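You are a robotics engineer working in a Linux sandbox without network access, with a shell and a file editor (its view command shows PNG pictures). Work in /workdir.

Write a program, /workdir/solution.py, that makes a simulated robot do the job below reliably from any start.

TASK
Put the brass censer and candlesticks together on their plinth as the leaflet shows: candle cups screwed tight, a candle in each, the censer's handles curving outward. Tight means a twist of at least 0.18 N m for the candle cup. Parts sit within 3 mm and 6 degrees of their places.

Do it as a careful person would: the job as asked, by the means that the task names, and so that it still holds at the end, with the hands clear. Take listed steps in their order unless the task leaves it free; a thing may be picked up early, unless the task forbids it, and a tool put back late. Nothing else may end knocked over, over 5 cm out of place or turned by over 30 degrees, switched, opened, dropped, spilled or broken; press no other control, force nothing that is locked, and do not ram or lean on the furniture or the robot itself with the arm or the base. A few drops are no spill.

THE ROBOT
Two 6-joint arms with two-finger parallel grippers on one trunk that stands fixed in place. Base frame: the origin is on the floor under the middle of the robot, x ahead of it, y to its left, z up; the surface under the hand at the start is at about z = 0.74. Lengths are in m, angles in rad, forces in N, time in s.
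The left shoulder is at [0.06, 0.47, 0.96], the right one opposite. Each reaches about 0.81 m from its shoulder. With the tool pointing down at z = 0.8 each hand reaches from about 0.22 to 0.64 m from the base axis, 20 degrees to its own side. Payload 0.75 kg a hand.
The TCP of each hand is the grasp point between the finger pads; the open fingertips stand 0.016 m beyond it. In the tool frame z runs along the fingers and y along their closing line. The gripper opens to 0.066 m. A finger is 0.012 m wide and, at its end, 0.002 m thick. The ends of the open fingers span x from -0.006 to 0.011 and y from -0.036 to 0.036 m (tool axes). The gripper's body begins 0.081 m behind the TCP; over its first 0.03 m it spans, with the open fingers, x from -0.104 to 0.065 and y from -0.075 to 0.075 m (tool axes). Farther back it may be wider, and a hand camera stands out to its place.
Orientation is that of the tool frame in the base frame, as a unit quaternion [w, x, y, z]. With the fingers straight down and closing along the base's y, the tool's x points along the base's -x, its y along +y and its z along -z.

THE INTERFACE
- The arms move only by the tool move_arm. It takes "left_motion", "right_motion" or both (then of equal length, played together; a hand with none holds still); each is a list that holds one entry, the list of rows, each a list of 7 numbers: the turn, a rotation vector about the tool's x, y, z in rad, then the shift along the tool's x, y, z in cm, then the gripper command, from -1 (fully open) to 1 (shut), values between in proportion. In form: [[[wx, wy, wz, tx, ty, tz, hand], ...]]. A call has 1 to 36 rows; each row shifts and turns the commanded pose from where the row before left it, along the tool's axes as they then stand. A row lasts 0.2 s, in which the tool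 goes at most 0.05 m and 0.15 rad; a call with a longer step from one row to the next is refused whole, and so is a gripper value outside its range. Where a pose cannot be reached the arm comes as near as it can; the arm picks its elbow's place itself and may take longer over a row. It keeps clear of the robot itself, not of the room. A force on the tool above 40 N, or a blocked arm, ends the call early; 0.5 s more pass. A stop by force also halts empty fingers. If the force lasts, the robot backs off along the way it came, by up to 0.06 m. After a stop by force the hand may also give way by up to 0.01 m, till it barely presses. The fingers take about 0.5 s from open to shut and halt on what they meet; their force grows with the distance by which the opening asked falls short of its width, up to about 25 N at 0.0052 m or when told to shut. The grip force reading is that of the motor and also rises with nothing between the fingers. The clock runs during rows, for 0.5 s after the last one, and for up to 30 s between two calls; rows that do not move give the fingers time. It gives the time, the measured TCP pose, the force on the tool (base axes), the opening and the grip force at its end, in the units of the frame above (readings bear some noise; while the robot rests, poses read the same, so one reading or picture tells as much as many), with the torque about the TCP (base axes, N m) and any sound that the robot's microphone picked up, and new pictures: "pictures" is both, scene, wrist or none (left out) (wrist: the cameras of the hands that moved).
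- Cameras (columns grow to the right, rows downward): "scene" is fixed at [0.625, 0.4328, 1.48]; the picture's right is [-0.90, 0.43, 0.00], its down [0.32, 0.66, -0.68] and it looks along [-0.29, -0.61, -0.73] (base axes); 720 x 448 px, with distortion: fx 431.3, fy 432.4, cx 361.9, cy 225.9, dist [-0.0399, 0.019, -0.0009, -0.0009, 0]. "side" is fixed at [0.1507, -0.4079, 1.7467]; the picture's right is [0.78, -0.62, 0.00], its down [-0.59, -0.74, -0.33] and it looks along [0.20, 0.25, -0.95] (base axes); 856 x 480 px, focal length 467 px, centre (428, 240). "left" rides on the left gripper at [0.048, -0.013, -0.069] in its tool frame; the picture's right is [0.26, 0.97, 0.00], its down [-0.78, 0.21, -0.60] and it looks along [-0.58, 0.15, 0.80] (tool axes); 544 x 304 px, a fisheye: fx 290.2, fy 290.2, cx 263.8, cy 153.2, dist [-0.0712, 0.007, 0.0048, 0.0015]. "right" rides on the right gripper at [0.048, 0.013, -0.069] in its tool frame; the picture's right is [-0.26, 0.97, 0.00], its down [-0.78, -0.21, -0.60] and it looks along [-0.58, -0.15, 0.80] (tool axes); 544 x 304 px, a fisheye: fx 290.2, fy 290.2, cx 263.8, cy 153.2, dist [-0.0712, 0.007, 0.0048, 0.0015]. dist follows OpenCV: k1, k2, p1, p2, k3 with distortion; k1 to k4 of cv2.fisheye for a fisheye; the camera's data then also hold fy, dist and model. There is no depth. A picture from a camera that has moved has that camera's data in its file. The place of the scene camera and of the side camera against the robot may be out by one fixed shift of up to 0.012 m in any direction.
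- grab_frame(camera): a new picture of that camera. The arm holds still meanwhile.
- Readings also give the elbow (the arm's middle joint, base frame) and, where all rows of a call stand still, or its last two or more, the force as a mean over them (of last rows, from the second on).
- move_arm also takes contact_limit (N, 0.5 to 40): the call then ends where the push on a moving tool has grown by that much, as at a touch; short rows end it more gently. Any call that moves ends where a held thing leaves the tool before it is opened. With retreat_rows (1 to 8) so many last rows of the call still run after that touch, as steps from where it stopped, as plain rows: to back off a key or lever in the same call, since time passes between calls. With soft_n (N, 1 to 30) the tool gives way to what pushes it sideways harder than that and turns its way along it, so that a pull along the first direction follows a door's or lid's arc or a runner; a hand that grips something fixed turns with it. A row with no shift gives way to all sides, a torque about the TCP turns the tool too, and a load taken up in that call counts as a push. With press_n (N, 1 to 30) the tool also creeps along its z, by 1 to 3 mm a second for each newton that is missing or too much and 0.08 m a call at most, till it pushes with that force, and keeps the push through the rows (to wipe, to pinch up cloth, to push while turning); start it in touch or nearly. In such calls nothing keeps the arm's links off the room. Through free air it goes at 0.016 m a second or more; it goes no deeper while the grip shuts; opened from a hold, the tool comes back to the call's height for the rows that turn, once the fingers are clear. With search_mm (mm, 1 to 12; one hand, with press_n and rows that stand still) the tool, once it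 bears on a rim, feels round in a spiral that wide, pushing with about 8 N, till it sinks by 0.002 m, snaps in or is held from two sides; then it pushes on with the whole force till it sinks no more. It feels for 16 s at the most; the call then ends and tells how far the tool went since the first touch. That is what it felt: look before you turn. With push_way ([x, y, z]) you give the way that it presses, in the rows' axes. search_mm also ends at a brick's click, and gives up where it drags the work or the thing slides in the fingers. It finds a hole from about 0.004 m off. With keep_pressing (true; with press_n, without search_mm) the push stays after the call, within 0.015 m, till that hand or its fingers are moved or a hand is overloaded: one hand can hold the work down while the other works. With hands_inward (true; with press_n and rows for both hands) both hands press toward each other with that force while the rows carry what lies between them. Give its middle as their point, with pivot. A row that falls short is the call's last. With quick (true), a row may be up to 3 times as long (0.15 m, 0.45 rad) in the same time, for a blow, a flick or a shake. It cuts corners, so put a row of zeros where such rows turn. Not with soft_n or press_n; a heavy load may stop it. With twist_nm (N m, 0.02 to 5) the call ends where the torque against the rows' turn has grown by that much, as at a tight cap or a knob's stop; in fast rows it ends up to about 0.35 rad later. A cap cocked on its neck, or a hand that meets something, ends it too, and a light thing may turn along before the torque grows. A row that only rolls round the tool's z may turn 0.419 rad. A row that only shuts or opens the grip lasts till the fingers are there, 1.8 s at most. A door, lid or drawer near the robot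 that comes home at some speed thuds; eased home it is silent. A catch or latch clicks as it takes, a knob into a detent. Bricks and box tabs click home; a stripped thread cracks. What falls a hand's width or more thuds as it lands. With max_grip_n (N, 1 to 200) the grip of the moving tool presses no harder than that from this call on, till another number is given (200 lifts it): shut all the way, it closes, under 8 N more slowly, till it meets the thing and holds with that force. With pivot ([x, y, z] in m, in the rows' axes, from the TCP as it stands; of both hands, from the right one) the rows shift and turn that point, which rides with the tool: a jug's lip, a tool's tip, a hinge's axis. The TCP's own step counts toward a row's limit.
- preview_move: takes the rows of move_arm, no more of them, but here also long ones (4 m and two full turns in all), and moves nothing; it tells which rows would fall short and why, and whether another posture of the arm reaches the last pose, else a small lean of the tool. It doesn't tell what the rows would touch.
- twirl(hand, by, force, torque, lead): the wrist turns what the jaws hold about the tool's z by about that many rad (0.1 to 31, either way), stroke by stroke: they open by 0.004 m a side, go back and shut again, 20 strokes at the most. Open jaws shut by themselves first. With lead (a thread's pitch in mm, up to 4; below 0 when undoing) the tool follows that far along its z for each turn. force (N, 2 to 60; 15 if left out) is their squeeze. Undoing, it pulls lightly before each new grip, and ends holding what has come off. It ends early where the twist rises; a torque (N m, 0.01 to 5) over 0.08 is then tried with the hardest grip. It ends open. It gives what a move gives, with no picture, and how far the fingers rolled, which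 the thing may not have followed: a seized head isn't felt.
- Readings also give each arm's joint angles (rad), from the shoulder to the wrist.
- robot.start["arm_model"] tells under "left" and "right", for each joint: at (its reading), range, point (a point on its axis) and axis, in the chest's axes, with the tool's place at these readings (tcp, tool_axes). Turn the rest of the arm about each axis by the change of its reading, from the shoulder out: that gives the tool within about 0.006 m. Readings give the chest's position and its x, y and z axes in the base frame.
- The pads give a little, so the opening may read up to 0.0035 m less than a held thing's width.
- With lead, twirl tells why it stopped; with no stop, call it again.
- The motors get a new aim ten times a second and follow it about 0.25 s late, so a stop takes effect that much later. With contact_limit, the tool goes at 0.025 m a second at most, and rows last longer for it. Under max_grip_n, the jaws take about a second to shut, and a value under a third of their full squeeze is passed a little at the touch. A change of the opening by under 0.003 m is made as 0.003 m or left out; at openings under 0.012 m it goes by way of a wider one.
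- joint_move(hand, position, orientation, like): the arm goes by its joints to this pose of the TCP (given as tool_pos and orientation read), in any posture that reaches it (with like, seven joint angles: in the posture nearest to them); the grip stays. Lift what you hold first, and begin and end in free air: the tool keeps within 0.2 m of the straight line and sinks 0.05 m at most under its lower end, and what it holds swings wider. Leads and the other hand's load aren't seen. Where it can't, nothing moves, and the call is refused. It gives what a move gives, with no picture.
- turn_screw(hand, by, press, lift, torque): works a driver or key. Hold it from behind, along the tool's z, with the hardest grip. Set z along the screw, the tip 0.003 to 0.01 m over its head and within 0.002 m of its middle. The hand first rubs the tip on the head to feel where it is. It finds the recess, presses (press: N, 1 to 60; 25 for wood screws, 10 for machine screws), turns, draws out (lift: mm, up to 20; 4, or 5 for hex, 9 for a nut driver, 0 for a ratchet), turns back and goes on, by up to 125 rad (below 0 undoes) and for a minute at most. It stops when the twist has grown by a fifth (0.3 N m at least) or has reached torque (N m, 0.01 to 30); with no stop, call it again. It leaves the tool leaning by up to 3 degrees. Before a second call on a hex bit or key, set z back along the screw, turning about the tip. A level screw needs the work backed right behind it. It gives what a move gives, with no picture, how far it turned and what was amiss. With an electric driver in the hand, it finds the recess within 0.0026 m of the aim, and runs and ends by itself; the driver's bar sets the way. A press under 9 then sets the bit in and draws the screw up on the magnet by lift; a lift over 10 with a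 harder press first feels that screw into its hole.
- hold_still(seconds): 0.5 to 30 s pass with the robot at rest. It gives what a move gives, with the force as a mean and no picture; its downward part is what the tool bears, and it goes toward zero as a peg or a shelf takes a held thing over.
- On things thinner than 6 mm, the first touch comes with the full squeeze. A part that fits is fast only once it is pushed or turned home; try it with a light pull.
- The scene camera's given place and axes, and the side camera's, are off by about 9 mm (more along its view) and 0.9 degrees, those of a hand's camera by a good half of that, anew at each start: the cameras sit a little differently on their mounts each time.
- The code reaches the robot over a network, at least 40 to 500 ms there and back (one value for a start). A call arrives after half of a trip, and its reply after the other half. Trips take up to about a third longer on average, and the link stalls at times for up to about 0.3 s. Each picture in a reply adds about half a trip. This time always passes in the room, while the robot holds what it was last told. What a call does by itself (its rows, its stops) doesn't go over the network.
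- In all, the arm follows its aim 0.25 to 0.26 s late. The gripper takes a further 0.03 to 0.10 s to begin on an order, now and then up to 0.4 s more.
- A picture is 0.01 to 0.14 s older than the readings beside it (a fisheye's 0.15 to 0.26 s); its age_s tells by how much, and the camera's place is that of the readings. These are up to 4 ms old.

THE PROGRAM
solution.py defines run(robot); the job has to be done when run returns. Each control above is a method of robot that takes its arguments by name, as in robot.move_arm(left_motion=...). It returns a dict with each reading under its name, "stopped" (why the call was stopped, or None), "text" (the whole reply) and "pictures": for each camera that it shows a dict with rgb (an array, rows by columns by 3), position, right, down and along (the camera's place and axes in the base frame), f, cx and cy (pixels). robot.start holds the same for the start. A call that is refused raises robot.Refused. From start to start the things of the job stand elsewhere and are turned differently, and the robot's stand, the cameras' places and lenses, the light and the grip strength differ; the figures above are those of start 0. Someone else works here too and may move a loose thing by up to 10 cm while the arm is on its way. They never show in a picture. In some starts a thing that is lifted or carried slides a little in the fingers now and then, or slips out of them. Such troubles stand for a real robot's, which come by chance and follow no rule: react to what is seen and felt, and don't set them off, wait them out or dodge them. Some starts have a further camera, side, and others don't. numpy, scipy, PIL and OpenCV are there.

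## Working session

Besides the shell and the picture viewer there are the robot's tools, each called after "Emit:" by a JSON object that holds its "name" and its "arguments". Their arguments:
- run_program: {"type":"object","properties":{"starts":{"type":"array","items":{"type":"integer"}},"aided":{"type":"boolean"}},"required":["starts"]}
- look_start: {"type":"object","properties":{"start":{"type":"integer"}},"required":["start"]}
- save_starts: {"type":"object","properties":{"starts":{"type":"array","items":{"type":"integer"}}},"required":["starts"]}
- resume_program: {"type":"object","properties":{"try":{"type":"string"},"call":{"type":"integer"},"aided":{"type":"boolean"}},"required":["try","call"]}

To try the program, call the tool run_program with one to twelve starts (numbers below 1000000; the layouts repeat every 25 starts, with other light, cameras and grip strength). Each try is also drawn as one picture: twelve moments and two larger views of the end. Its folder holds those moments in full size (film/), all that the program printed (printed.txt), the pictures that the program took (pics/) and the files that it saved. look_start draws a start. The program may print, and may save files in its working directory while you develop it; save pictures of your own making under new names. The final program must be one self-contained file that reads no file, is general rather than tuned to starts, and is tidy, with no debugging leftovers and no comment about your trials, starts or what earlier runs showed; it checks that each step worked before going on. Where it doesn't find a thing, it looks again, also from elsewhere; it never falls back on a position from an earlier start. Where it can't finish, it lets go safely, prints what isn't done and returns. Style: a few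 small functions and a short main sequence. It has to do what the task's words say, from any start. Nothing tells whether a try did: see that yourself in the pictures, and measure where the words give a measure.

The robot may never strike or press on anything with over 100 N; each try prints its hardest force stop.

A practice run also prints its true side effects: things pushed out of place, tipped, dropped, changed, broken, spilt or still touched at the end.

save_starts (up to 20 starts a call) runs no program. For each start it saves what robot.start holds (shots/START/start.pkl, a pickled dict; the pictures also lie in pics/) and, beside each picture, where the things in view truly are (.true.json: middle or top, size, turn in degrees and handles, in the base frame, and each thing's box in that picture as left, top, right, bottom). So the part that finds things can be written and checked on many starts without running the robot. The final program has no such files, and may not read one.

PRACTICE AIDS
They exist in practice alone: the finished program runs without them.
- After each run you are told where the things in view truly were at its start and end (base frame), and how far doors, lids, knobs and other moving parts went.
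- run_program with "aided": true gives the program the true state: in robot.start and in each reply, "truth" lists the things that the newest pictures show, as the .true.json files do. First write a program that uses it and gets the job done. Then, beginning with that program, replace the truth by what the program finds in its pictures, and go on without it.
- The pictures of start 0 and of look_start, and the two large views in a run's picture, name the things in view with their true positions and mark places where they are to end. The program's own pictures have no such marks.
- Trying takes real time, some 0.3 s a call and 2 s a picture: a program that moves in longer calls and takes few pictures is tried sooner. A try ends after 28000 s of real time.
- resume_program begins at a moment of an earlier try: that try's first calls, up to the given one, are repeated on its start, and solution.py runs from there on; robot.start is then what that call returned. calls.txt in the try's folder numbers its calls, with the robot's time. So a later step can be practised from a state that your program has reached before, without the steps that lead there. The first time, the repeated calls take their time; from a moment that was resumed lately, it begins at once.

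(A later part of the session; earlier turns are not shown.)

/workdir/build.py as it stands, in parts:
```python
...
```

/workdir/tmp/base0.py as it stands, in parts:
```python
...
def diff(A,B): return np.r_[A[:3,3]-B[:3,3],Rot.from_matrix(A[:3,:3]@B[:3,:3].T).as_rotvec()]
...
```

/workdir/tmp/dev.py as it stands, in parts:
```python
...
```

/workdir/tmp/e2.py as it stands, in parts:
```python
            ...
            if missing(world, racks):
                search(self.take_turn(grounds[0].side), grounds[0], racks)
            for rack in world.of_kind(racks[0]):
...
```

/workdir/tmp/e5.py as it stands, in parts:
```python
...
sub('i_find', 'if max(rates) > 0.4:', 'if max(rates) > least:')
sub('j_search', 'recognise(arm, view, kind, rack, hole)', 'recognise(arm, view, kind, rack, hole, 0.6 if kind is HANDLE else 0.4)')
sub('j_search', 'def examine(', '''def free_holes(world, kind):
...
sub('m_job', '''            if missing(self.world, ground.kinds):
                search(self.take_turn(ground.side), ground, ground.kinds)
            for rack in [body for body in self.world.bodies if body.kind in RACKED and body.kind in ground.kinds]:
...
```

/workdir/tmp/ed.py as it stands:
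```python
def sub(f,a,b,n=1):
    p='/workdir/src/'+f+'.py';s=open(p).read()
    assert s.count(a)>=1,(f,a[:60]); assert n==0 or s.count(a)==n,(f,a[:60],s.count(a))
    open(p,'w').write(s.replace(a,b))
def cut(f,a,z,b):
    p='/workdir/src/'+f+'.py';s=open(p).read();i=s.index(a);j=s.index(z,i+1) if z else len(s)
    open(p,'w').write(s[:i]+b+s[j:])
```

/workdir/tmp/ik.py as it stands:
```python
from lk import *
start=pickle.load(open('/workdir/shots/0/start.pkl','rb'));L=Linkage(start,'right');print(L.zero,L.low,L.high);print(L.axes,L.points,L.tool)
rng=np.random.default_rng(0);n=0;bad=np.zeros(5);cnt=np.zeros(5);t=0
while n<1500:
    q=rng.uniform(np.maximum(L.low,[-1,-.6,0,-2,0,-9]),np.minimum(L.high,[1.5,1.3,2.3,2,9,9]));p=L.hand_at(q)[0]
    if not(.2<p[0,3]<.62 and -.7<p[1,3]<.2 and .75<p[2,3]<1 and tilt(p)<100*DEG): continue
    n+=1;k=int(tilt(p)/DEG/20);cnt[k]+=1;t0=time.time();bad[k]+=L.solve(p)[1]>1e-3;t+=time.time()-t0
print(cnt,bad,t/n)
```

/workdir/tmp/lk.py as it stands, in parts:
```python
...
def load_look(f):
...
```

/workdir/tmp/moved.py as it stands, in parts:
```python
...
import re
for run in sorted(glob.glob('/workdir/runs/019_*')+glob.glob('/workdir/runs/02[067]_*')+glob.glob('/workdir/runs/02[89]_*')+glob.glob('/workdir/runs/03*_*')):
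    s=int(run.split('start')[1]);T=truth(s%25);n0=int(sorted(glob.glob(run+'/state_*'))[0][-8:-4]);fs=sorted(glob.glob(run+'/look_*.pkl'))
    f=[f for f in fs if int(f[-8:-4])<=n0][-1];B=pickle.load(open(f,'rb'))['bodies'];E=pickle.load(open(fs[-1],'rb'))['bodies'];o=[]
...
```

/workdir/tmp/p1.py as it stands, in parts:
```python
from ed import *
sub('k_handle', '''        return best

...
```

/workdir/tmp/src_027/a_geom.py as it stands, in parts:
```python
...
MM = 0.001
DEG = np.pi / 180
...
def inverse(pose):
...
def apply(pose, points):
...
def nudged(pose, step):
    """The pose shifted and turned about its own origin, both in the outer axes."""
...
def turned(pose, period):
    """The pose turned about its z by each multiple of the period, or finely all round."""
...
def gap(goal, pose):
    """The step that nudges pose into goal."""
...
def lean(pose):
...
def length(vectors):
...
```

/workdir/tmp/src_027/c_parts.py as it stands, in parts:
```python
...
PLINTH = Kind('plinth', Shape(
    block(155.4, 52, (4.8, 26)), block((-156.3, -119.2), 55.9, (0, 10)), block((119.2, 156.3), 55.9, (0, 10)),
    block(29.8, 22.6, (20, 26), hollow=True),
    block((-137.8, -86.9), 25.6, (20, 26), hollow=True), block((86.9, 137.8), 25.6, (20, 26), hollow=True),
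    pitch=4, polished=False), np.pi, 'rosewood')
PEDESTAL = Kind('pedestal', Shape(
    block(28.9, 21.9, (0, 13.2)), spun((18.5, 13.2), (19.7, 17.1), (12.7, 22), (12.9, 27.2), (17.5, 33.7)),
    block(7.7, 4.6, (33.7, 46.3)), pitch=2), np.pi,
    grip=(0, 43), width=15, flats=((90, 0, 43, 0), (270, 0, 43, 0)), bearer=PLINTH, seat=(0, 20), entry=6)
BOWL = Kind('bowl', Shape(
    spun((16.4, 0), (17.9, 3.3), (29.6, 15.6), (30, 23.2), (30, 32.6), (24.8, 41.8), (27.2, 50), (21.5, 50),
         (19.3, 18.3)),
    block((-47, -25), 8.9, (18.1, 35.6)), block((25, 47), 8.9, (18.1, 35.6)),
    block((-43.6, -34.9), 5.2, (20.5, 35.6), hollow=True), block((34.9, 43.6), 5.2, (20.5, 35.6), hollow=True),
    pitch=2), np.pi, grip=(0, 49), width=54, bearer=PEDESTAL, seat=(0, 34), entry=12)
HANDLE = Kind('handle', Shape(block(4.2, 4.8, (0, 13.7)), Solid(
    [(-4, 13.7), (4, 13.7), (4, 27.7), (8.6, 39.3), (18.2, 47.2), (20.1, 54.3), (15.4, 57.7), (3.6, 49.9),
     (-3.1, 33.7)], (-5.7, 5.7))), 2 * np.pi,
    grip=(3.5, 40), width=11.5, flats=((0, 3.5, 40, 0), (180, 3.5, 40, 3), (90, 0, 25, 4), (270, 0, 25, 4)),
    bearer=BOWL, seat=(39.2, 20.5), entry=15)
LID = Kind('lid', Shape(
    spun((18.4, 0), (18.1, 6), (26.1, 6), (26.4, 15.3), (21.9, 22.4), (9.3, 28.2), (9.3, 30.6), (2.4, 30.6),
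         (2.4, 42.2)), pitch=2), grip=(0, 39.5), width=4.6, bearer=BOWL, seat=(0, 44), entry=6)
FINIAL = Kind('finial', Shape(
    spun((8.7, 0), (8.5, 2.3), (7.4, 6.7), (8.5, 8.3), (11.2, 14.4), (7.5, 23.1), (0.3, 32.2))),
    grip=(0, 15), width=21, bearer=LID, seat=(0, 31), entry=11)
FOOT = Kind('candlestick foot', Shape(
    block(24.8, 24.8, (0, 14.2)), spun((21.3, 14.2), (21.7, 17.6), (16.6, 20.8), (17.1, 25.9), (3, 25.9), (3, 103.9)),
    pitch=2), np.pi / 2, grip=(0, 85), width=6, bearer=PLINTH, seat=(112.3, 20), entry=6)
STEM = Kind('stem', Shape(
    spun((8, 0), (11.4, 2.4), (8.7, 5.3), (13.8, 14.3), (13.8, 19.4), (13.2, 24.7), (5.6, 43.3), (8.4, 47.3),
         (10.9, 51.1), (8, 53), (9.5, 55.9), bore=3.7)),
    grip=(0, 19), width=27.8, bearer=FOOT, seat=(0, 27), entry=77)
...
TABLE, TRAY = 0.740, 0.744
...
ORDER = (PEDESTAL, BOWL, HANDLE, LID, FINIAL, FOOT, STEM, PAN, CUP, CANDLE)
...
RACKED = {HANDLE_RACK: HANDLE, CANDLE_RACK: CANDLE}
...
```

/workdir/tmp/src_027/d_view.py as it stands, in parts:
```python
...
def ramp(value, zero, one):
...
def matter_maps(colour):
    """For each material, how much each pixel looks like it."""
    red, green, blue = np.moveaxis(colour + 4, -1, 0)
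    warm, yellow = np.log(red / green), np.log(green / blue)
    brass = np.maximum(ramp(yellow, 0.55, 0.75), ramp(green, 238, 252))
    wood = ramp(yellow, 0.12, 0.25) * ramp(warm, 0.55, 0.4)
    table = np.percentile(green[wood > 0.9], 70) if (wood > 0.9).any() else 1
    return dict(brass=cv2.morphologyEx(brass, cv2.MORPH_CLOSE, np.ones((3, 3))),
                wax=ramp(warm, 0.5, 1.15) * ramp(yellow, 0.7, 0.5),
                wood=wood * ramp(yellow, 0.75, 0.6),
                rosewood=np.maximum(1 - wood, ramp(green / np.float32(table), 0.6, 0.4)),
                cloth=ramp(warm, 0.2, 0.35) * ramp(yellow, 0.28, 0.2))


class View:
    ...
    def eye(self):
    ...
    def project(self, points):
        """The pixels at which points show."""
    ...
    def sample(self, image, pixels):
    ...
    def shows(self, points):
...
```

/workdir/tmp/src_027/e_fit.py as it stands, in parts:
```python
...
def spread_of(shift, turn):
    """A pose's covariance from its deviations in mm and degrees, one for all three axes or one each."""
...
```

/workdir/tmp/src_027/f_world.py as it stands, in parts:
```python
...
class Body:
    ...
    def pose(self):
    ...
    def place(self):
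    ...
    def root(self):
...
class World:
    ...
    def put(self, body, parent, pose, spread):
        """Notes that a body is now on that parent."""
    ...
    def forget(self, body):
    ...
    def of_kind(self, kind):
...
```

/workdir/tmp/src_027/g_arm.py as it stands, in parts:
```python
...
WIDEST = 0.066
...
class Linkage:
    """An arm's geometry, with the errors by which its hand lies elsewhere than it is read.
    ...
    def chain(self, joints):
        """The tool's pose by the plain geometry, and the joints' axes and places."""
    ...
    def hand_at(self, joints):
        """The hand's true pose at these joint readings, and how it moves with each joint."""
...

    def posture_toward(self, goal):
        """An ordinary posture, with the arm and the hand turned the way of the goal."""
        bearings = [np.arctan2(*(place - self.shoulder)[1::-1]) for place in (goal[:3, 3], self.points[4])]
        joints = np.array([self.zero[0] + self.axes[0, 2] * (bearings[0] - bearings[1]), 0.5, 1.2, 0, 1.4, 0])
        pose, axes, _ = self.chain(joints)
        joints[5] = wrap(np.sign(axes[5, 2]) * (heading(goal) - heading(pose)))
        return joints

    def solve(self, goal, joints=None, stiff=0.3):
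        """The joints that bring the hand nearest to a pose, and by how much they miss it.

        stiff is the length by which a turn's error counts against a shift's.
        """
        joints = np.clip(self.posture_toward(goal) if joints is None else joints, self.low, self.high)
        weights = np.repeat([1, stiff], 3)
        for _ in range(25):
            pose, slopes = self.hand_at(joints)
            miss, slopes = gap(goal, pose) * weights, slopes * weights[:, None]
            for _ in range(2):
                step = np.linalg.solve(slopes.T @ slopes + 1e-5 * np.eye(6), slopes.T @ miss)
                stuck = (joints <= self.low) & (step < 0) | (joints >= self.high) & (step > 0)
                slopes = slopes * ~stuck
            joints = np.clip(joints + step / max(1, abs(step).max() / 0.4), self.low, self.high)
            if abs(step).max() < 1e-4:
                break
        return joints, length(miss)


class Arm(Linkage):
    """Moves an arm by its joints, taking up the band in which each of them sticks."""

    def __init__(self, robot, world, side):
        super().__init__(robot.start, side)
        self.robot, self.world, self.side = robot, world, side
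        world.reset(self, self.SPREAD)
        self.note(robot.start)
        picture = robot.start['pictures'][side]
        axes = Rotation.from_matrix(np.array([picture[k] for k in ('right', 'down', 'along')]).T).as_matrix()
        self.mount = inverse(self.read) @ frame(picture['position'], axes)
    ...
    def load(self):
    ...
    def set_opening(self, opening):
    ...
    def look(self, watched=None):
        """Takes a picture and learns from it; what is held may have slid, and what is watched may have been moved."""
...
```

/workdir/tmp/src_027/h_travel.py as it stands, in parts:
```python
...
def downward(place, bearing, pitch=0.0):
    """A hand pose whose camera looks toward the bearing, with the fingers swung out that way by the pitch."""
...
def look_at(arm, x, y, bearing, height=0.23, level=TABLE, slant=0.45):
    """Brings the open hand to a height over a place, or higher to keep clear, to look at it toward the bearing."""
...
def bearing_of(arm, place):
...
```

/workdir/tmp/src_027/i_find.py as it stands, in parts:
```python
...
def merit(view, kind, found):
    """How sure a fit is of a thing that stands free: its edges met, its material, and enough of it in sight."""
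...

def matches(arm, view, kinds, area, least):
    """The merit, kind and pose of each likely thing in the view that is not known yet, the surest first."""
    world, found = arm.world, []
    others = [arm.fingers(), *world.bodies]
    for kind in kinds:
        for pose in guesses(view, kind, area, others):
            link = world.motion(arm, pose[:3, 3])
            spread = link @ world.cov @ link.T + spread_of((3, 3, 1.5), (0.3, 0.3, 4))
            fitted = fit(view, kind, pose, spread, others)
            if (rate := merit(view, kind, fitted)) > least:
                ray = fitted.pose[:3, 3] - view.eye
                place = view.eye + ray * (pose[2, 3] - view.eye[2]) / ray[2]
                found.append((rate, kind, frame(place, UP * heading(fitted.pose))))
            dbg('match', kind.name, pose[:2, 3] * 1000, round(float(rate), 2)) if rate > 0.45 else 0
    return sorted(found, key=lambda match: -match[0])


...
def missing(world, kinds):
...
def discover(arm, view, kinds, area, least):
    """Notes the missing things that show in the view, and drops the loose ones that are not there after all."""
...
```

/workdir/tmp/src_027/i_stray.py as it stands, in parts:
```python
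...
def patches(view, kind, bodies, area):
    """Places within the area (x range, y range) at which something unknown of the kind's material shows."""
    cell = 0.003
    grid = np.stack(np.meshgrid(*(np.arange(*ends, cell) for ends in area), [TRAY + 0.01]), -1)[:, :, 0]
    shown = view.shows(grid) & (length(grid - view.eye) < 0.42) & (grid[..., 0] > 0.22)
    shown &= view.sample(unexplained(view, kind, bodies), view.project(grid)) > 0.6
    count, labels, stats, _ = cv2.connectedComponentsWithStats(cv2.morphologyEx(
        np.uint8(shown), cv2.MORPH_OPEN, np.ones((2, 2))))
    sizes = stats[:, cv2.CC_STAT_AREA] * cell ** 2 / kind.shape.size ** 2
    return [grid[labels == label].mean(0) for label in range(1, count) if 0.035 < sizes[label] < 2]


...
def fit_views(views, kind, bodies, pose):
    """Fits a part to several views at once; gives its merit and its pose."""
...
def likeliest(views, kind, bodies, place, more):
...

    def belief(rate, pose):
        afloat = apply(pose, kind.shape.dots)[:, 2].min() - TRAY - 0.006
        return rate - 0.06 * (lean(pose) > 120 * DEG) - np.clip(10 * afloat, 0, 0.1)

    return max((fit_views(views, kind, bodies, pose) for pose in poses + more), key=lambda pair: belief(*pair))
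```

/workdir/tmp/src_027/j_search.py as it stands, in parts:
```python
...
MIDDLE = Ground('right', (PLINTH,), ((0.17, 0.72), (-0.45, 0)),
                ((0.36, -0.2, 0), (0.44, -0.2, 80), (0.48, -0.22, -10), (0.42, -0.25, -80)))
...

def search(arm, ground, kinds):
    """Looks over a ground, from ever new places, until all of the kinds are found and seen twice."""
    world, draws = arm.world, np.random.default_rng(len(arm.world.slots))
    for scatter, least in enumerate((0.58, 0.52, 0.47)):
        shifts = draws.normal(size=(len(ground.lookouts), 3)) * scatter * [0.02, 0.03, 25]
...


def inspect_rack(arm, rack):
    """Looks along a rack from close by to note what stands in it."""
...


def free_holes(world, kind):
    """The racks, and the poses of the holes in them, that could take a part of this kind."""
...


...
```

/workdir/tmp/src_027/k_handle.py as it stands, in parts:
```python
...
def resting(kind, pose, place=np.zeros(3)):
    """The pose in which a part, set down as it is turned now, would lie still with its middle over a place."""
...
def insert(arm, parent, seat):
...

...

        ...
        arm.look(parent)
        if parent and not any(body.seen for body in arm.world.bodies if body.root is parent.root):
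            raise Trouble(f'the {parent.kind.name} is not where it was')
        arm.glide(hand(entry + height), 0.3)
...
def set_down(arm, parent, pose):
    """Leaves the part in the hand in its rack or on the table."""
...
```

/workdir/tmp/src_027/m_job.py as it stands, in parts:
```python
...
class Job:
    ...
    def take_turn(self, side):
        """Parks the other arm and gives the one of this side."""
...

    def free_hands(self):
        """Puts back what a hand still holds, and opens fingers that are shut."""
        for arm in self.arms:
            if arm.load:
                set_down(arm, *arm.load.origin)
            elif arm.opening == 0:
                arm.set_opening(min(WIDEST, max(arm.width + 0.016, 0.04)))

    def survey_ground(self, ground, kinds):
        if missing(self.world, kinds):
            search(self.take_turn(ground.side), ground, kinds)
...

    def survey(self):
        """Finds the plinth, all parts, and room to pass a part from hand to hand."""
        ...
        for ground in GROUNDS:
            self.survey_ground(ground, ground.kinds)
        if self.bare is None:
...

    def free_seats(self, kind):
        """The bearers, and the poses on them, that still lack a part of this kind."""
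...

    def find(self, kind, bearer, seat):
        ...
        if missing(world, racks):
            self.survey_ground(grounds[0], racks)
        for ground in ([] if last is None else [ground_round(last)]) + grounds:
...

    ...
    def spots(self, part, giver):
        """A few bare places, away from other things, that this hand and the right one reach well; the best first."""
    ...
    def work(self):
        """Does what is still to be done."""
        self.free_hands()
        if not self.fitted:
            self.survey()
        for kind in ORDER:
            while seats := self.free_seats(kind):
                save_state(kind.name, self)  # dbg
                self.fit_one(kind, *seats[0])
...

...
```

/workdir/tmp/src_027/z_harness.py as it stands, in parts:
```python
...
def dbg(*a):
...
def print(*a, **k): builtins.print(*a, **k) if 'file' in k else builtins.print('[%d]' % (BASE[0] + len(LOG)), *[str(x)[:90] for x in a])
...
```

```bash
cd /workdir/tmp; cp -r ../src src_027b; cat > p.py <<'E'
from ed import *
sub('d_view',"""                cloth=ramp(warm, 0.2, 0.35) * ramp(yellow, 0.28, 0.2))""","""                cloth=ramp(warm, 0.2, 0.35) * ramp(yellow, 0.28, 0.2),
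                paper=ramp(np.maximum(warm, yellow), 0.2, 0.14) * ramp(green / np.float32(table), 0.7, 0.85))""")
sub('i_find','''def matches(arm''','''def printed(view, place):
    """Whether a place at the back lies amid white paper in the view, as the pictures on the leaflet do."""
    ring = place + 0.04 * np.array(turned(np.eye(4), 0))[None, :, :3, 0]
    return place[0] > 0.55 and view.sample(view.matter['paper'], view.project(ring)).mean() > 0.2


def matches(arm''')
sub('i_find',"if (rate := merit(view, kind, fitted)) > least:","if (rate := merit(view, kind, fitted)) > least and not printed(view, pose[:3, 3]):")
sub('i_stray',"""    return [grid[labels == label].mean(0) for label in range(1, count) if 0.035 < sizes[label] < 2]
""","""    places = [grid[labels == label].mean(0) for label in range(1, count) if 0.035 < sizes[label] < 2]
    return [place for place in places if not printed(view, place)]
""")
cut('i_stray',"    def belief(rate, pose):",None,'''    def belief(rate, pose):
        afloat = apply(pose, kind.shape.dots)[:, 2].min() - TRAY - 0.006
        return rate - 0.06 * (lean(pose) > 120 * DEG) - np.clip(10 * afloat, 0, 0.1), pose

    return max((belief(*fit_views(views, kind, bodies, pose)) for pose in poses + more), key=lambda pair: pair[0])


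''')
E
python p.py; cat > t.py <<'E'
from lk import *
import re
# patches with/without the veto on survey looks
ims=[]
for run in sorted(glob.glob('/workdir/runs/02[067]_*')):
    n0=int(sorted(glob.glob(run+'/state_*'))[0][-8:-4]);fs=[f for f in sorted(glob.glob(run+'/look_*.pkl')) if int(f[-8:-4])<=n0]
    B=load_look(fs[-1])[3];o=[];bad=[]
    for f in fs:
        d,v,h,bs=load_look(f)
        keep=printed
        globals_=patches.__globals__;globals_['printed']=lambda *a:False
        P=patches(v,FINIAL,B,((.17,.72),(-.78,.36)));globals_['printed']=keep
        for p in P:
            ring=p+0.04*np.array(turned(np.eye(4),0))[None,:,:3,0];m=v.sample(v.matter['paper'],v.project(ring)).mean()
            if p[0]>.6: o.append('%d'%(m*100))
            else: bad.append('%s:%.0f,%.0f'%(f[-7:-4],*p[:2]*1e3))
        for b in B:
            if v.shows(b.place) and printed(v,b.place): bad.append('!!'+b.kind.name)
    print(run[-3:],'far',' '.join(o),'| near',len(bad),' '.join(bad[:7]))
E
python t.py
```

```text
102 far  | near 8 036:385,-294 036:388,-276 036:400,-183 036:402,-166 058:230,-539 058:234,-410 075:406,-141
104 far 39 9 32 | near 15 036:282,-443 036:340,56 036:424,62 064:429,-221 084:469,-133 084:444,-122 084:411,-105
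105 far 45 21 | near 7 037:319,-450 045:466,-640 054:450,-633 054:430,-325 054:403,-279 054:386,-250 064:396,-265
106 far 45 27 | near 5 059:227,-540 059:232,-414 096:226,56 096:226,110 113:226,167
107 far 25 | near 1 074:420,-145
108 far 30 58 51 44 39 | near 10 037:243,-476 037:298,30 037:298,107 041:423,-23 055:417,-329 068:470,-375 068:365,-273
109 far 37 23 | near 16 037:382,-448 037:305,32 037:374,42 059:229,-535 059:238,-411 059:396,-310 072:392,-163
111 far  | near 11 037:421,17 037:328,85 075:443,-8 075:335,17 075:433,45 075:432,93 079:351,32
112 far 50 24 | near 2 037:272,-482 069:410,-196
113 far 53 32 48 | near 8 036:257,-463 036:383,18 046:259,-472 068:393,-213 076:428,-118 088:448,-124 101:389,-114
114 far  | near 9 037:370,-448 037:303,27 037:377,29 037:303,115 066:472,-153 078:475,-151 082:230,137
115 far 51 30 56 27 44 32 | near 1 037:319,26
116 far  | near 8 037:288,-432 037:359,49 054:441,-255 058:427,-245 074:359,-78 083:359,-78 091:428,-126
117 far  | near 8 036:323,-405 074:406,-128 078:380,-163 086:441,-81 086:457,-60 100:427,-102 104:306,-263
118 far 33 16 50 58 | near 19 037:286,-36 037:347,-38 037:287,68 037:345,66 041:464,-54 041:401,-25 055:432,-308
119 far 50 24 63 25 0 54 | near 51 036:324,17 036:386,31 036:314,123 036:388,111 036:392,123 044:494,11 044:476,61
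120 far  | near 4 097:423,-354 097:418,-337 097:406,-292 097:382,-196
121 far  | near 3 055:470,-264 060:521,-314 073:448,-241
122 far  | near 0 
123 far  | near 9 036:241,-458 036:305,-467 054:414,-264 064:389,-268 072:410,-168 076:350,-178 084:442,-166
124 far  | near 3 054:477,-270 059:233,-444 064:410,-208
125 far  | near 4 037:406,-163 037:411,-142 077:410,-132 102:415,-97
126 far 42 20 | near 10 037:254,-454 037:317,67 051:479,-390 055:417,-323 064:476,-386 064:374,-277 093:403,-158
127 far  | near 8 045:230,-352 059:230,-558 059:233,-433 063:230,-600 079:406,-138 079:409,-114 100:403,-151
128 far  | near 1 040:260,-159
129 far 21 21 35 | near 6 036:288,-431 048:227,-349 053:232,-634 061:440,-219 077:361,-69 094:417,-100
130 far 50 23 | near 5 036:316,-448 053:437,-336 053:419,-306 053:394,-264 063:389,-258
131 far  | near 5 046:227,-348 051:226,-633 060:227,-571 060:227,-440 077:228,-576
132 far  | near 4 036:421,-154 036:422,-134 075:415,-161 109:417,-137
133 far 19 27 52 61 52 | near 21 037:246,-461 037:298,105 041:424,-28 !!finial 046:256,-638 !!finial 060:254,-646
```

```bash
cd /workdir/tmp; cat > p.py <<'E'
from ed import *
sub('i_find',".mean() > 0.2\n",".mean() > 0.12\n")
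# search
cut('j_search','def search(arm','def inspect_rack','')
sub('j_search','def free_holes(','''def doubtful_places(world, views, kinds, area):
    """Where one of the kinds has been seen only once, or where brass shows that may be a missing one."""
    places = [body.place for body in world.bodies if body.kind in kinds and body.sightings < 2]
    for view, kind in product(views, missing(world, kinds)):
        for place in patches(view, kind, world.bodies, area) if kind.matter == 'brass' else ():
            if all(length((place - other)[:2]) > 0.04 for other in places):
                places.append(place)
    return places


def search(arm, ground, kinds):
    """Looks over a ground, from ever new places and from close by, until all of the kinds have been seen twice."""
    world, draws, views = arm.world, np.random.default_rng(len(arm.world.slots)), []

    def look_for_them(least, *lookout):
        if missing(world, kinds) or any(body.sightings < 2 for body in world.bodies if body.kind in kinds):
            look_at(arm, *lookout)
            views.append(arm.look())
            discover(arm, views[-1], kinds, ground.area, least)

    for scatter, least in enumerate((0.58, 0.52, 0.47)):
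        views.clear()
        for x, y, bearing in ground.lookouts + draws.normal(size=(len(ground.lookouts), 3)) * scatter * [0.02, 0.03, 25]:
            look_for_them(least, x, y, bearing * DEG)
        for rack in [body for body in world.bodies if body.kind in RACKED and body.kind in kinds]:
            inspect_rack(arm, rack)
        for place, turn in product(doubtful_places(world, views, kinds, ground.area), (-35, 35)):
            look_for_them(least, *place[:2], bearing_of(arm, place) + turn * DEG, 0.15)


def free_holes(''')
cut('m_job','    def survey_ground(','    def survey(','')
sub('m_job',"self.survey_ground(ground, ground.kinds)","search(self.take_turn(ground.side), ground, ground.kinds)")
sub('m_job',"self.survey_ground(grounds[0], racks)","search(self.take_turn(grounds[0].side), grounds[0], racks)")
# IK
cut('g_arm','    def posture_toward','    def solve(','''    def arm_angles(self, wrist):
        """The bearing, the upper arm's droop and the elbow's bend that bring the wrist to a place."""
        upper, fore = length(np.diff(self.points[[1, 2, 4]], axis=0))
        x, y, z = wrist - self.shoulder
        reach = np.clip(length([x, y, z]), 0.1, upper + fore - MM)
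        near, far = (np.arccos((a ** 2 + reach ** 2 - b ** 2) / (2 * a * reach)) for a, b in ((upper, fore), (fore, upper)))
        return np.array([np.arctan2(y, x), -np.arctan2(z, np.hypot(x, y)) - near, near + far])

    def posture_for(self, goal):
        """The joints for a pose by the plain geometry, regardless of their limits."""
        wrist = apply(goal @ inverse(self.tool), self.points[4])
        joints = np.r_[self.zero[:3] + self.arm_angles(wrist) - self.arm_angles(self.points[4]), 0, 0, 0]
        pose, axes, _ = self.chain(joints)
        forearm = np.array([axes[3], axes[4], np.cross(axes[3], axes[4])])
        turn = forearm @ goal[:3, :3] @ pose[:3, :3].T @ forearm.T
        joints[3:] = np.arctan2(turn[1, 0], -turn[2, 0]), np.arccos(np.clip(turn[0, 0], -1, 1)), np.arctan2(*turn[0, 1:])
        return joints

''')
cut('g_arm','        joints = np.clip(self.posture_toward','\n\nclass Arm','''        joints = np.clip(self.posture_for(goal) if joints is None else joints, self.low, self.high)
        weights, tried = np.repeat([1, stiff], 3), []
        for _ in range(25):
            pose, slopes = self.hand_at(joints)
            miss, slopes = gap(goal, pose) * weights, slopes * weights[:, None]
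            tried.append((joints, length(miss)))
            for _ in range(2):
                step = np.linalg.solve(slopes.T @ slopes + 1e-5 * np.eye(6), slopes.T @ miss)
                stuck = (joints <= self.low) & (step < 0) | (joints >= self.high) & (step > 0)
                slopes = slopes * ~stuck
            joints = np.clip(joints + step / max(1, abs(step).max() / 0.4), self.low, self.high)
            if abs(step).max() < 1e-4:
                break
        return min(tried, key=lambda pair: pair[1])
''')
E
python p.py; python ik.py | tail -1; cat > ik2.py <<'E'
from lk import *
old={};
for f in sorted(glob.glob('/workdir/tmp/src_027b/[a-h]_*.py')): exec(open(f).read(),old)
start=pickle.load(open('/workdir/shots/0/start.pkl','rb'));rng=np.random.default_rng(0)
for side,ys in(('right',(-.75,.1)),('left',(-.15,.35))):
  L=Linkage(start,side);O=old['Linkage'](start,side)
  for name,stiff,z,pit in(('look',.1,(.85,1.05),0),('pick',.3,(.75,.92),.8)):
    R=[]
    for i in range(800):
        g=downward((rng.uniform(.15,.7),rng.uniform(*ys),rng.uniform(*z)),rng.uniform(-np.pi,np.pi),rng.uniform(-pit,pit))
        (a,ma),(b,mb)=L.solve(g,stiff=stiff),O.solve(g,stiff=stiff);R.append((ma,mb,abs(a-b).max(),abs(a[3]),abs(b[3])))
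    R=np.array(R);print(side,name,'ok new/old',(R[:,0]<1e-3).sum(),(R[:,1]<1e-3).sum(),'new worse',(R[:,0]>R[:,1]+2e-3).sum(),'better',(R[:,0]<R[:,1]-2e-3).sum(),'differ',(R[:,2]>.1).sum(),'roll>1.2',(R[:,3]>1.2).sum(),(R[:,4]>1.2).sum(),R[:,:2].max(0))
    print(R[R[:,0]>R[:,1]+2e-3][:5].round(3).tolist())
E
python ik2.py
```

```text
[136. 333. 452. 354. 225.] [0. 0. 0. 0. 0.] 0.001126876672108968
right look ok new/old 540 540 new worse 25 better 2 differ 9 roll>1.2 0 0 [0.11 0.11]
[[0.048, 0.018, 0.08, 0.0, 0.001], [0.063, 0.053, 0.111, 0.0, 0.001], [0.053, 0.041, 0.091, 0.002, 0.001], [0.049, 0.012, 0.079, 0.007, 0.0], [0.061, 0.035, 0.128, 0.005, 0.001]]
right pick ok new/old 522 522 new worse 89 better 5 differ 46 roll>1.2 42 40 [0.32 0.27]
[[0.146, 0.143, 0.08, 0.078, 0.074], [0.067, 0.055, 0.062, 0.101, 0.092], [0.048, 0.024, 0.078, 0.653, 0.577], [0.058, 0.04, 0.073, 0.422, 0.403], [0.209, 0.204, 0.07, 0.598, 0.551]]
left look ok new/old 397 425 new worse 115 better 0 differ 107 roll>1.2 0 0 [0.15 0.15]
[[0.071, 0.063, 5.9, 0.18, 0.0], [0.06, 0.0, 5.347, 0.69, 0.001], [0.036, 0.015, 0.119, 0.017, 0.001], [0.049, 0.0, 5.724, 0.251, 0.0], [0.059, 0.0, 5.406, 0.625, 0.001]]
left pick ok new/old 389 430 new worse 182 better 12 differ 135 roll>1.2 27 18 [0.32 0.28]
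[[0.117, 0.111, 0.076, 0.326, 0.286], [0.049, 0.019, 0.077, 0.026, 0.024], [0.043, 0.032, 0.049, 0.006, 0.006], [0.092, 0.0, 5.395, 0.334, 0.458], [0.194, 0.14, 5.946, 0.002, 0.091]]
```

```bash
cd /workdir/tmp; cat > ik3.py <<'E'
from lk import *
old={};
for f in sorted(glob.glob('/workdir/tmp/src_027b/[a-h]_*.py')): exec(open(f).read(),old)
start=pickle.load(open('/workdir/shots/0/start.pkl','rb'));rng=np.random.default_rng(0)
for side,ys in(('right',(-.75,.1)),('left',(-.15,.35))):
    L=Linkage(start,side);O=old['Linkage'](start,side);k=0;print(L.zero,L.low,L.high,L.posture_for(L.tool),L.axes.round(2).tolist())
    for i in range(800):
        g=downward((rng.uniform(.15,.7),rng.uniform(*ys),rng.uniform(.85,1.05)),rng.uniform(-np.pi,np.pi))
        (a,ma),(b,mb)=L.solve(g,stiff=.1),O.solve(g,stiff=.1)
        if ma>mb+.01 and k<5: k+=1;print(L.posture_for(g),a,b,round(ma,3),round(mb,3),round(length(gap(g,O.hand_at(b)[0])*np.repeat([1,.1],3)),3))
E
python ik3.py
```

```text
[0.42 0.01 1.72 0.   1.42 0.42] [-2.97 -1.74  0.48 -2.97  0.3  -2.97] [2.97 1.14 3.03 2.97 2.12 2.97] [0.42 0.01 1.72 0.   1.42 0.42] [[0.0, 0.0, 1.0], [-0.41, 0.91, 0.0], [-0.41, 0.91, 0.0], [0.9, 0.41, -0.16], [-0.41, 0.91, 0.0], [-0.01, -0.0, -1.0]]
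[-0.28  1.15  0.31  0.    1.68  2.42] [-0.28  1.14  0.48  0.01  1.42  2.41] [-0.28  1.06  0.48  0.    1.49  2.42] 0.049 0.012 0.012
[ 0.35  1.16  0.31 -0.    1.67 -0.98] [ 0.35  1.14  0.48 -0.    1.4  -0.98] [ 0.35  1.07  0.48 -0.    1.47 -0.98] 0.043 0.013 0.013
[-0.39  1.16  0.31  0.    1.67  2.57] [-0.39  1.14  0.48  0.    1.21  2.57] [-0.39  1.08  0.48  0.    1.3   2.57] 0.049 0.032 0.032
[ 0.71  1.15  0.31 -0.    1.69 -0.84] [ 0.71  1.14  0.48  0.    1.15 -0.84] [ 0.71  1.06  0.48 -0.    1.28 -0.84] 0.061 0.036 0.036
[0.88 1.17 0.31 0.   1.66 0.59] [0.88 1.14 0.48 0.   1.18 0.59] [0.88 1.08 0.48 0.   1.26 0.59] 0.049 0.035 0.035
[0.99 0.67 0.9  0.   1.59 0.98] [-2.97 -1.74  0.48 -2.97  0.3  -2.97] [2.97 1.14 3.03 2.97 2.12 2.97] [0.99 0.67 0.9  0.   1.59 0.98] [[0.0, 0.0, -1.0], [0.83, 0.55, 0.0], [0.83, 0.55, 0.0], [-0.55, 0.83, -0.0], [0.83, 0.55, -0.0], [0.01, -0.01, 1.0]]
[ 1.23  0.53  1.12  0.    1.49 -3.12] [ 0.88  0.41  1.37 -0.32  1.23 -2.97] [0.74 0.53 1.12 0.   1.49 2.67] 0.054 0.0 0.0
[1.39 1.13 0.31 0.   1.7  0.32] [ 0.59  0.98  0.61 -0.01  1.55 -0.49] [ 0.58  1.04  0.48 -0.    1.5  -0.49] 0.037 0.014 0.014
[ 1.55  0.3   1.3  -0.    1.54 -2.87] [ 0.67  0.07  1.78 -0.62  1.03 -2.97] [0.42 0.3  1.3  0.   1.54 2.29] 0.081 0.0 0.0
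[0.68 0.48 1.31 0.   1.35 2.74] [1.21 0.44 1.38 0.18 1.28 2.97] [ 1.29  0.48  1.31 -0.    1.35 -2.94] 0.03 0.0 0.0
[ 1.5   0.38  1.09 -0.    1.67 -2.47] [ 0.58  0.3   1.23 -0.19  1.53 -2.97] [0.47 0.38 1.09 0.   1.67 2.79] 0.048 0.0 0.0
```

```bash
cd /workdir/tmp; cat > p.py <<'E'
from ed import *
sub('g_arm',"0.1, upper + fore - MM)","0.1, 0.99 * (upper + fore))")
sub('g_arm',"        near, far = (np.arccos((a ** 2 + reach ** 2 - b ** 2) / (2 * a * reach)) for a, b in ((upper, fore), (fore, upper)))\n        return np.array([np.arctan2(y, x), ","        near, far = np.arccos((reach ** 2 + np.array([1, -1]) * (upper ** 2 - fore ** 2)) / (2 * reach) / [upper, fore])\n        return np.array([self.axes[0, 2] * np.arctan2(y, x), ")
sub('g_arm',"""            for _ in range(2):
                step = np.linalg.solve(slopes.T @ slopes + 1e-5 * np.eye(6), slopes.T @ miss)
                stuck = (joints <= self.low) & (step < 0) | (joints >= self.high) & (step > 0)
                slopes = slopes * ~stuck
""","""            step = slopes.T @ miss
            for _ in range(2):
                slopes = slopes * ~((joints <= self.low) & (step < 0) | (joints >= self.high) & (step > 0))
                step = np.linalg.solve(slopes.T @ slopes + 1e-5 * np.eye(6), slopes.T @ miss)
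""")
sub('g_arm',"""        joints[3:] = np.arctan2(turn[1, 0], -turn[2, 0]), np.arccos(np.clip(turn[0, 0], -1, 1)), np.arctan2(*turn[0, 1:])
        return joints
""","""        pitch = np.arccos(np.clip(turn[0, 0], -1, 1))
        return np.r_[joints[:3], np.arctan2(turn[1, 0], -turn[2, 0]), pitch, np.arctan2(*turn[0, 1:])]
""")
E
python p.py; python ik.py | tail -1; python ik2.py; python ik3.py
```

```text
[136. 333. 452. 354. 225.] [0. 0. 0. 0. 0.] 0.0013368817965189615
right look ok new/old 540 540 new worse 0 better 2 differ 2 roll>1.2 0 0 [0.11 0.11]
[]
right pick ok new/old 522 522 new worse 0 better 60 differ 38 roll>1.2 42 40 [0.27 0.27]
[]
left look ok new/old 425 425 new worse 0 better 1 differ 13 roll>1.2 0 0 [0.15 0.15]
[]
left pick ok new/old 430 430 new worse 0 better 82 differ 59 roll>1.2 20 18 [0.28 0.28]
[]
[0.42 0.01 1.72 0.   1.42 0.42] [-2.97 -1.74  0.48 -2.97  0.3  -2.97] [2.97 1.14 3.03 2.97 2.12 2.97] [0.42 0.01 1.72 0.   1.42 0.42] [[0.0, 0.0, 1.0], [-0.41, 0.91, 0.0], [-0.41, 0.91, 0.0], [0.9, 0.41, -0.16], [-0.41, 0.91, 0.0], [-0.01, -0.0, -1.0]]
[0.99 0.67 0.9  0.   1.59 0.98] [-2.97 -1.74  0.48 -2.97  0.3  -2.97] [2.97 1.14 3.03 2.97 2.12 2.97] [0.99 0.67 0.9  0.   1.59 0.98] [[0.0, 0.0, -1.0], [0.83, 0.55, 0.0], [0.83, 0.55, 0.0], [-0.55, 0.83, -0.0], [0.83, 0.55, -0.0], [0.01, -0.01, 1.0]]
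```

```bash
cd /workdir/tmp; cat > p.py <<'E'
from ed import *
sub('k_handle',"""        if parent and not any(body.seen for body in arm.world.bodies if body.root is parent.root):
            raise""","""        sights = [body.seen for body in arm.world.bodies if parent and body.root is parent.root]
        if parent and not any(sights) and (False in sights or height < 0.02):
            parent.root.sightings = 0
            raise""")
cut('m_job','    def free_hands(','    def survey(','''    def free_hands(self):
        """Puts what a hand still holds back or, failing that, on a bare place, and opens fingers that are shut."""
        for arm in self.arms:
            if part := arm.load:
                origin, part.origin = part.origin, None
                set_down(arm, *origin or (None, resting(part.kind, part.pose, self.spots(part, arm)[0])))
            elif arm.opening == 0:
                arm.set_opening(min(WIDEST, max(arm.width + 0.016, 0.04)))

''')
sub('m_job','    def free_seats(','''    def find_plinth(self, plinth):
        """Finds the plinth anew, and with it all that is fitted on it."""
        world, poses = self.world, [plinth.pose]
        world.forget(plinth)
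        search(self.take_turn('right'), MIDDLE, MIDDLE.kinds)
        for found in world.of_kind(PLINTH):
            world.forget(found)
            poses = turned(found.pose, np.pi)
        pose = min(poses, key=lambda pose: length(gap(pose, plinth.pose)[3:]))
        world.put(plinth, None, pose, spread_of((3, 3, 0.5), (0.1, 0.1, 1)))
        world.bodies += self.fitted

    def free_seats(''')
sub('m_job',"""            self.survey()
        for kind in ORDER:""","""            self.survey()
        elif not self.fitted[0].root.sightings:
            self.find_plinth(self.fitted[0].root)
        for kind in ORDER:""")
sub('m_job',"""        for arm in self.arms:
            if arm.load:
                set_down(arm, None, resting(arm.load.kind, arm.load.pose, self.spots(arm.load, arm)[0]))
        self.free_hands()
""","""        self.free_hands()
""")
E
python p.py; cat drop.py; cat fake.py
```

```text
# practice only: lets parts fall on purpose
_pick, DROPPED = pick, []
def dice(robot): return np.random.default_rng(int(abs(robot.start['left_tool_pos'][0] * 1e4) + abs(robot.start['right_tool_pos'][1] * 1e4)))
def pick(arm, part, grasp):
    _pick(arm, part, grasp)
    rng = dice(arm.robot)
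    picks = {rng.choice([PEDESTAL, BOWL, HANDLE, HANDLE, LID, FINIAL, FOOT, FOOT, PAN, PAN]), rng.choice([STEM, CUP, CANDLE])}
    when = rng.integers(0, 4, 20)[ORDER.index(part.kind)] % (4 if part.kind in (FOOT, PAN, STEM, CUP, CANDLE) else 2 if part.kind is HANDLE else 1)
    DROPPED.append(part.kind)
    if part.kind in picks and DROPPED.count(part.kind) == when + 1:
        rng = np.random.default_rng(len(LOG))
        arm.glide(nudged(arm.pose, np.r_[rng.normal(size=2) * .002, rng.uniform(0.02, .09), rng.normal(size=2) * .04, 0]), .5)
        dbg('PRACTICE DROP', part.kind.name)
        arm.set_opening(opening_for(part.kind))
_fit_one = Job.fit_one
def fit_one(self, kind, bearer, seat):
    if kind is PAN and 'flip' not in DROPPED and dice(self.left.robot).integers(0, 1000, 50)[-1] % 5 < 2:
        DROPPED.append('flip'); dbg('PRACTICE FLIP')
        part = min(self.world.of_kind(PAN), key=lambda p: p.place[1])
        part.local = part.local @ frame(UP * 0.012, (0, np.pi, 0))
        self.tip_over(self.left, part)
    _fit_one(self, kind, bearer, seat)
Job.fit_one = fit_one
# perfect-tracking stand-in without pictures, for smoke tests
import os,sys,pickle,numpy as np
os.makedirs('/tmp/fake',exist_ok=True);os.chdir('/tmp/fake');os.system('rm -f *')
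G={};exec(compile(open('/workdir/solution.py').read(),'solution.py','exec'),G)
class Fake:
    class Refused(Exception): pass
    def __init__(s,n):
        s.start=pickle.load(open(f'/workdir/shots/{n}/start.pkl','rb'));s.r=dict(s.start);s.L={h:G['Linkage'](s.start,h) for h in('left','right')};s.C={h:l.chain(l.joints)[0] for h,l in s.L.items()}
    def out(s,h):
        l=s.L[h];l.joints,m=l.solve(s.C[h],l.joints);T=l.chain(l.joints)[0];*x,w=G['Rotation'].from_matrix(T[:3,:3]).as_quat()
        s.r=dict(s.r,**{h+'_tool_pos':T[:3,3].round(4),h+'_orientation':np.round([w,*x],3),h+'_joint angles':np.insert(l.joints,2,0).round(3)});return s.r
    def move_arm(s,**k):
        for h in s.L:
            if h+'_motion' in k:
                assert 0<len(k[h+'_motion'][0])<=36
                for r in k[h+'_motion'][0]:
                    assert np.linalg.norm(r[:3])<=.15 and np.linalg.norm(r[3:6])<=5 and abs(r[6])<=1
                    s.C[h]=s.C[h]@G['frame'](np.array(r[3:6])/100,r[:3]);s.r[h+'_gripper_width']=(1-r[6])*.033;o=s.out(h)
        return o
    def joint_move(s,hand,position,orientation,like=None):
        w,*x=orientation;s.C[hand]=G['frame'](position,G['Rotation'].from_quat([*x,w]).as_matrix());return s.out(hand)
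    def grab_frame(s,camera): return s.r
G['run'](Fake(int(sys.argv[1]) if len(sys.argv)>1 else 0))
```

```bash
cd /workdir/tmp; cat censer.py; cat > shift.py <<'E'
# practice only: makes the program believe things to be elsewhere, as if someone had moved them
ORDER = ORDER[:7]
SHIFTED = []
def dice(robot): return np.random.default_rng(int(abs(robot.start['left_tool_pos'][0] * 1e4) + abs(robot.start['right_tool_pos'][1] * 1e4)))
def shift(world, body, rng):
    others = np.concatenate([b.dots for b in world.bodies if b.root is not body and not isinstance(b.parent, Arm)])[:, :2]
    for _ in range(300):
        a = rng.uniform(0, 6.28); step = np.r_[rng.uniform(.03, .1) * np.array([np.cos(a), np.sin(a)]), 0, 0, 0, rng.uniform(-.4, .4)]
        pose = nudged(body.pose, step); dots = apply(pose, body.kind.shape.dots)[:, :2]
        if KDTree(others).query(dots)[0].min() > .02 and .25 < pose[0, 3] < .54 and pose[1, 3] > -.66:
            body.local = pose; dbg('PRACTICE SHIFT', body.kind.name, step * U); return
_carry, _insert = Job.carry, insert
def carry(self, part, bearer, seat):
    rng = dice(self.left.robot)
    picks = {rng.choice([PEDESTAL, BOWL, HANDLE, HANDLE, LID, FINIAL]), rng.choice([FOOT, STEM])}
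    if part.kind in picks and part.kind not in SHIFTED:
        SHIFTED.append(part.kind); shift(self.world, part.root, rng)
    _carry(self, part, bearer, seat)
Job.carry = carry
def insert(arm, parent, seat):
    rng = dice(arm.robot); rng.random(9)
    if parent and parent.root.kind is PLINTH and PLINTH not in SHIFTED and arm.load.kind is rng.choice(ORDER):
        SHIFTED.append(PLINTH); shift(arm.world, parent.root, rng)
    _insert(arm, parent, seat)
Job.check = lambda self: None
E
cd ..; python build.py tmp/shift.py; python tmp/fake.py 2>&1 | tail; tail -5 /tmp/fake/dbg.txt
```

```text
ORDER = (PEDESTAL, BOWL, HANDLE, LID, FINIAL)
GROUNDS = (MIDDLE, DARK_TRAY, RED_TRAY)
2107 lines
Still running in the background as job /tmp/bash_jobs.1000/143576b9a449 (pid 4868).
```

```bash
kill -- -$(cat /tmp/bash_jobs.1000/143576b9a449/pid); cat /tmp/bash_jobs.1000/143576b9a449/stdout; grep -v "travel\|match" /tmp/fake/dbg.txt | cut -c1-100 | awk 'NR%8==0' | head -30; grep -c . /tmp/fake/dbg.txt; grep TROUBLE /tmp/fake/dbg.txt
```

```text
ORDER = (PEDESTAL, BOWL, HANDLE, LID, FINIAL)
GROUNDS = (MIDDLE, DARK_TRAY, RED_TRAY)
2107 lines
[53] look r [0. 0. 0. 0. 0. 0.] 
[82] look r [0. 0. 0. 0. 0. 0.] 
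[113] look r [0. 0. 0. 0. 0. 0.] 
[144] look r [0. 0. 0. 0. 0. 0.] 
[167] look r [0. 0. 0. 0. 0. 0.] 
[199] look r [0. 0. 0. 0. 0. 0.] 
[227] look r [0. 0. 0. 0. 0. 0.] 
[255] look r [0. 0. 0. 0. 0. 0.] 
[287] look r [0. 0. 0. 0. 0. 0.] 
[321] look r [0. 0. 0. 0. 0. 0.] 
[344] look r [0. 0. 0. 0. 0. 0.] 
[363] look r [0. 0. 0. 0. 0. 0.] 
[391] look r [0. 0. 0. 0. 0. 0.] 
[420] look r [0. 0. 0. 0. 0. 0.] 
[449] look r [0. 0. 0. 0. 0. 0.] 
[483] look r [0. 0. 0. 0. 0. 0.] 
[515] look r [0. 0. 0. 0. 0. 0.] fini!53/31
[539] look r [0. 0. 0. 0. 0. 0.] 
[577] look r [0. 0. 0. 0. 0. 0.] 
[614] look r [0. 0. 0. 0. 0. 0.] 
[640] forget finial
[668] look r [ 0.4 -4.4  1.  -0.2 -0.1  0.7] 
[690] forget drip pan
[699] look l [0. 0. 0. 0. 0. 0.] foot!10/0 foot!24/0 stem!20/18 pan!33/3
[703] forget stem
[727] look l [0. 0. 0. 0. 0. 0.] 
[759] look l [0. 0. 0. 0. 0. 0.] 
[791] look l [0. 0. 0. 0. 0. 0.] 
[825] look l [0. 0. 0. 0. 0. 0.] 
[862] look l [0. 0. 0. 0. 0. 0.] 
1035
[1467] TROUBLE cannot find the plinth
```

```bash
cd /workdir/tmp; cat > p.py <<'E'
from ed import *
sub('j_search',"""                places.append(place)
    return places
""","""                places.append(place)
    return places[:8]
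""")
E
python p.py; cd ..; python build.py tmp/shift.py
```

```text
2107 lines
```

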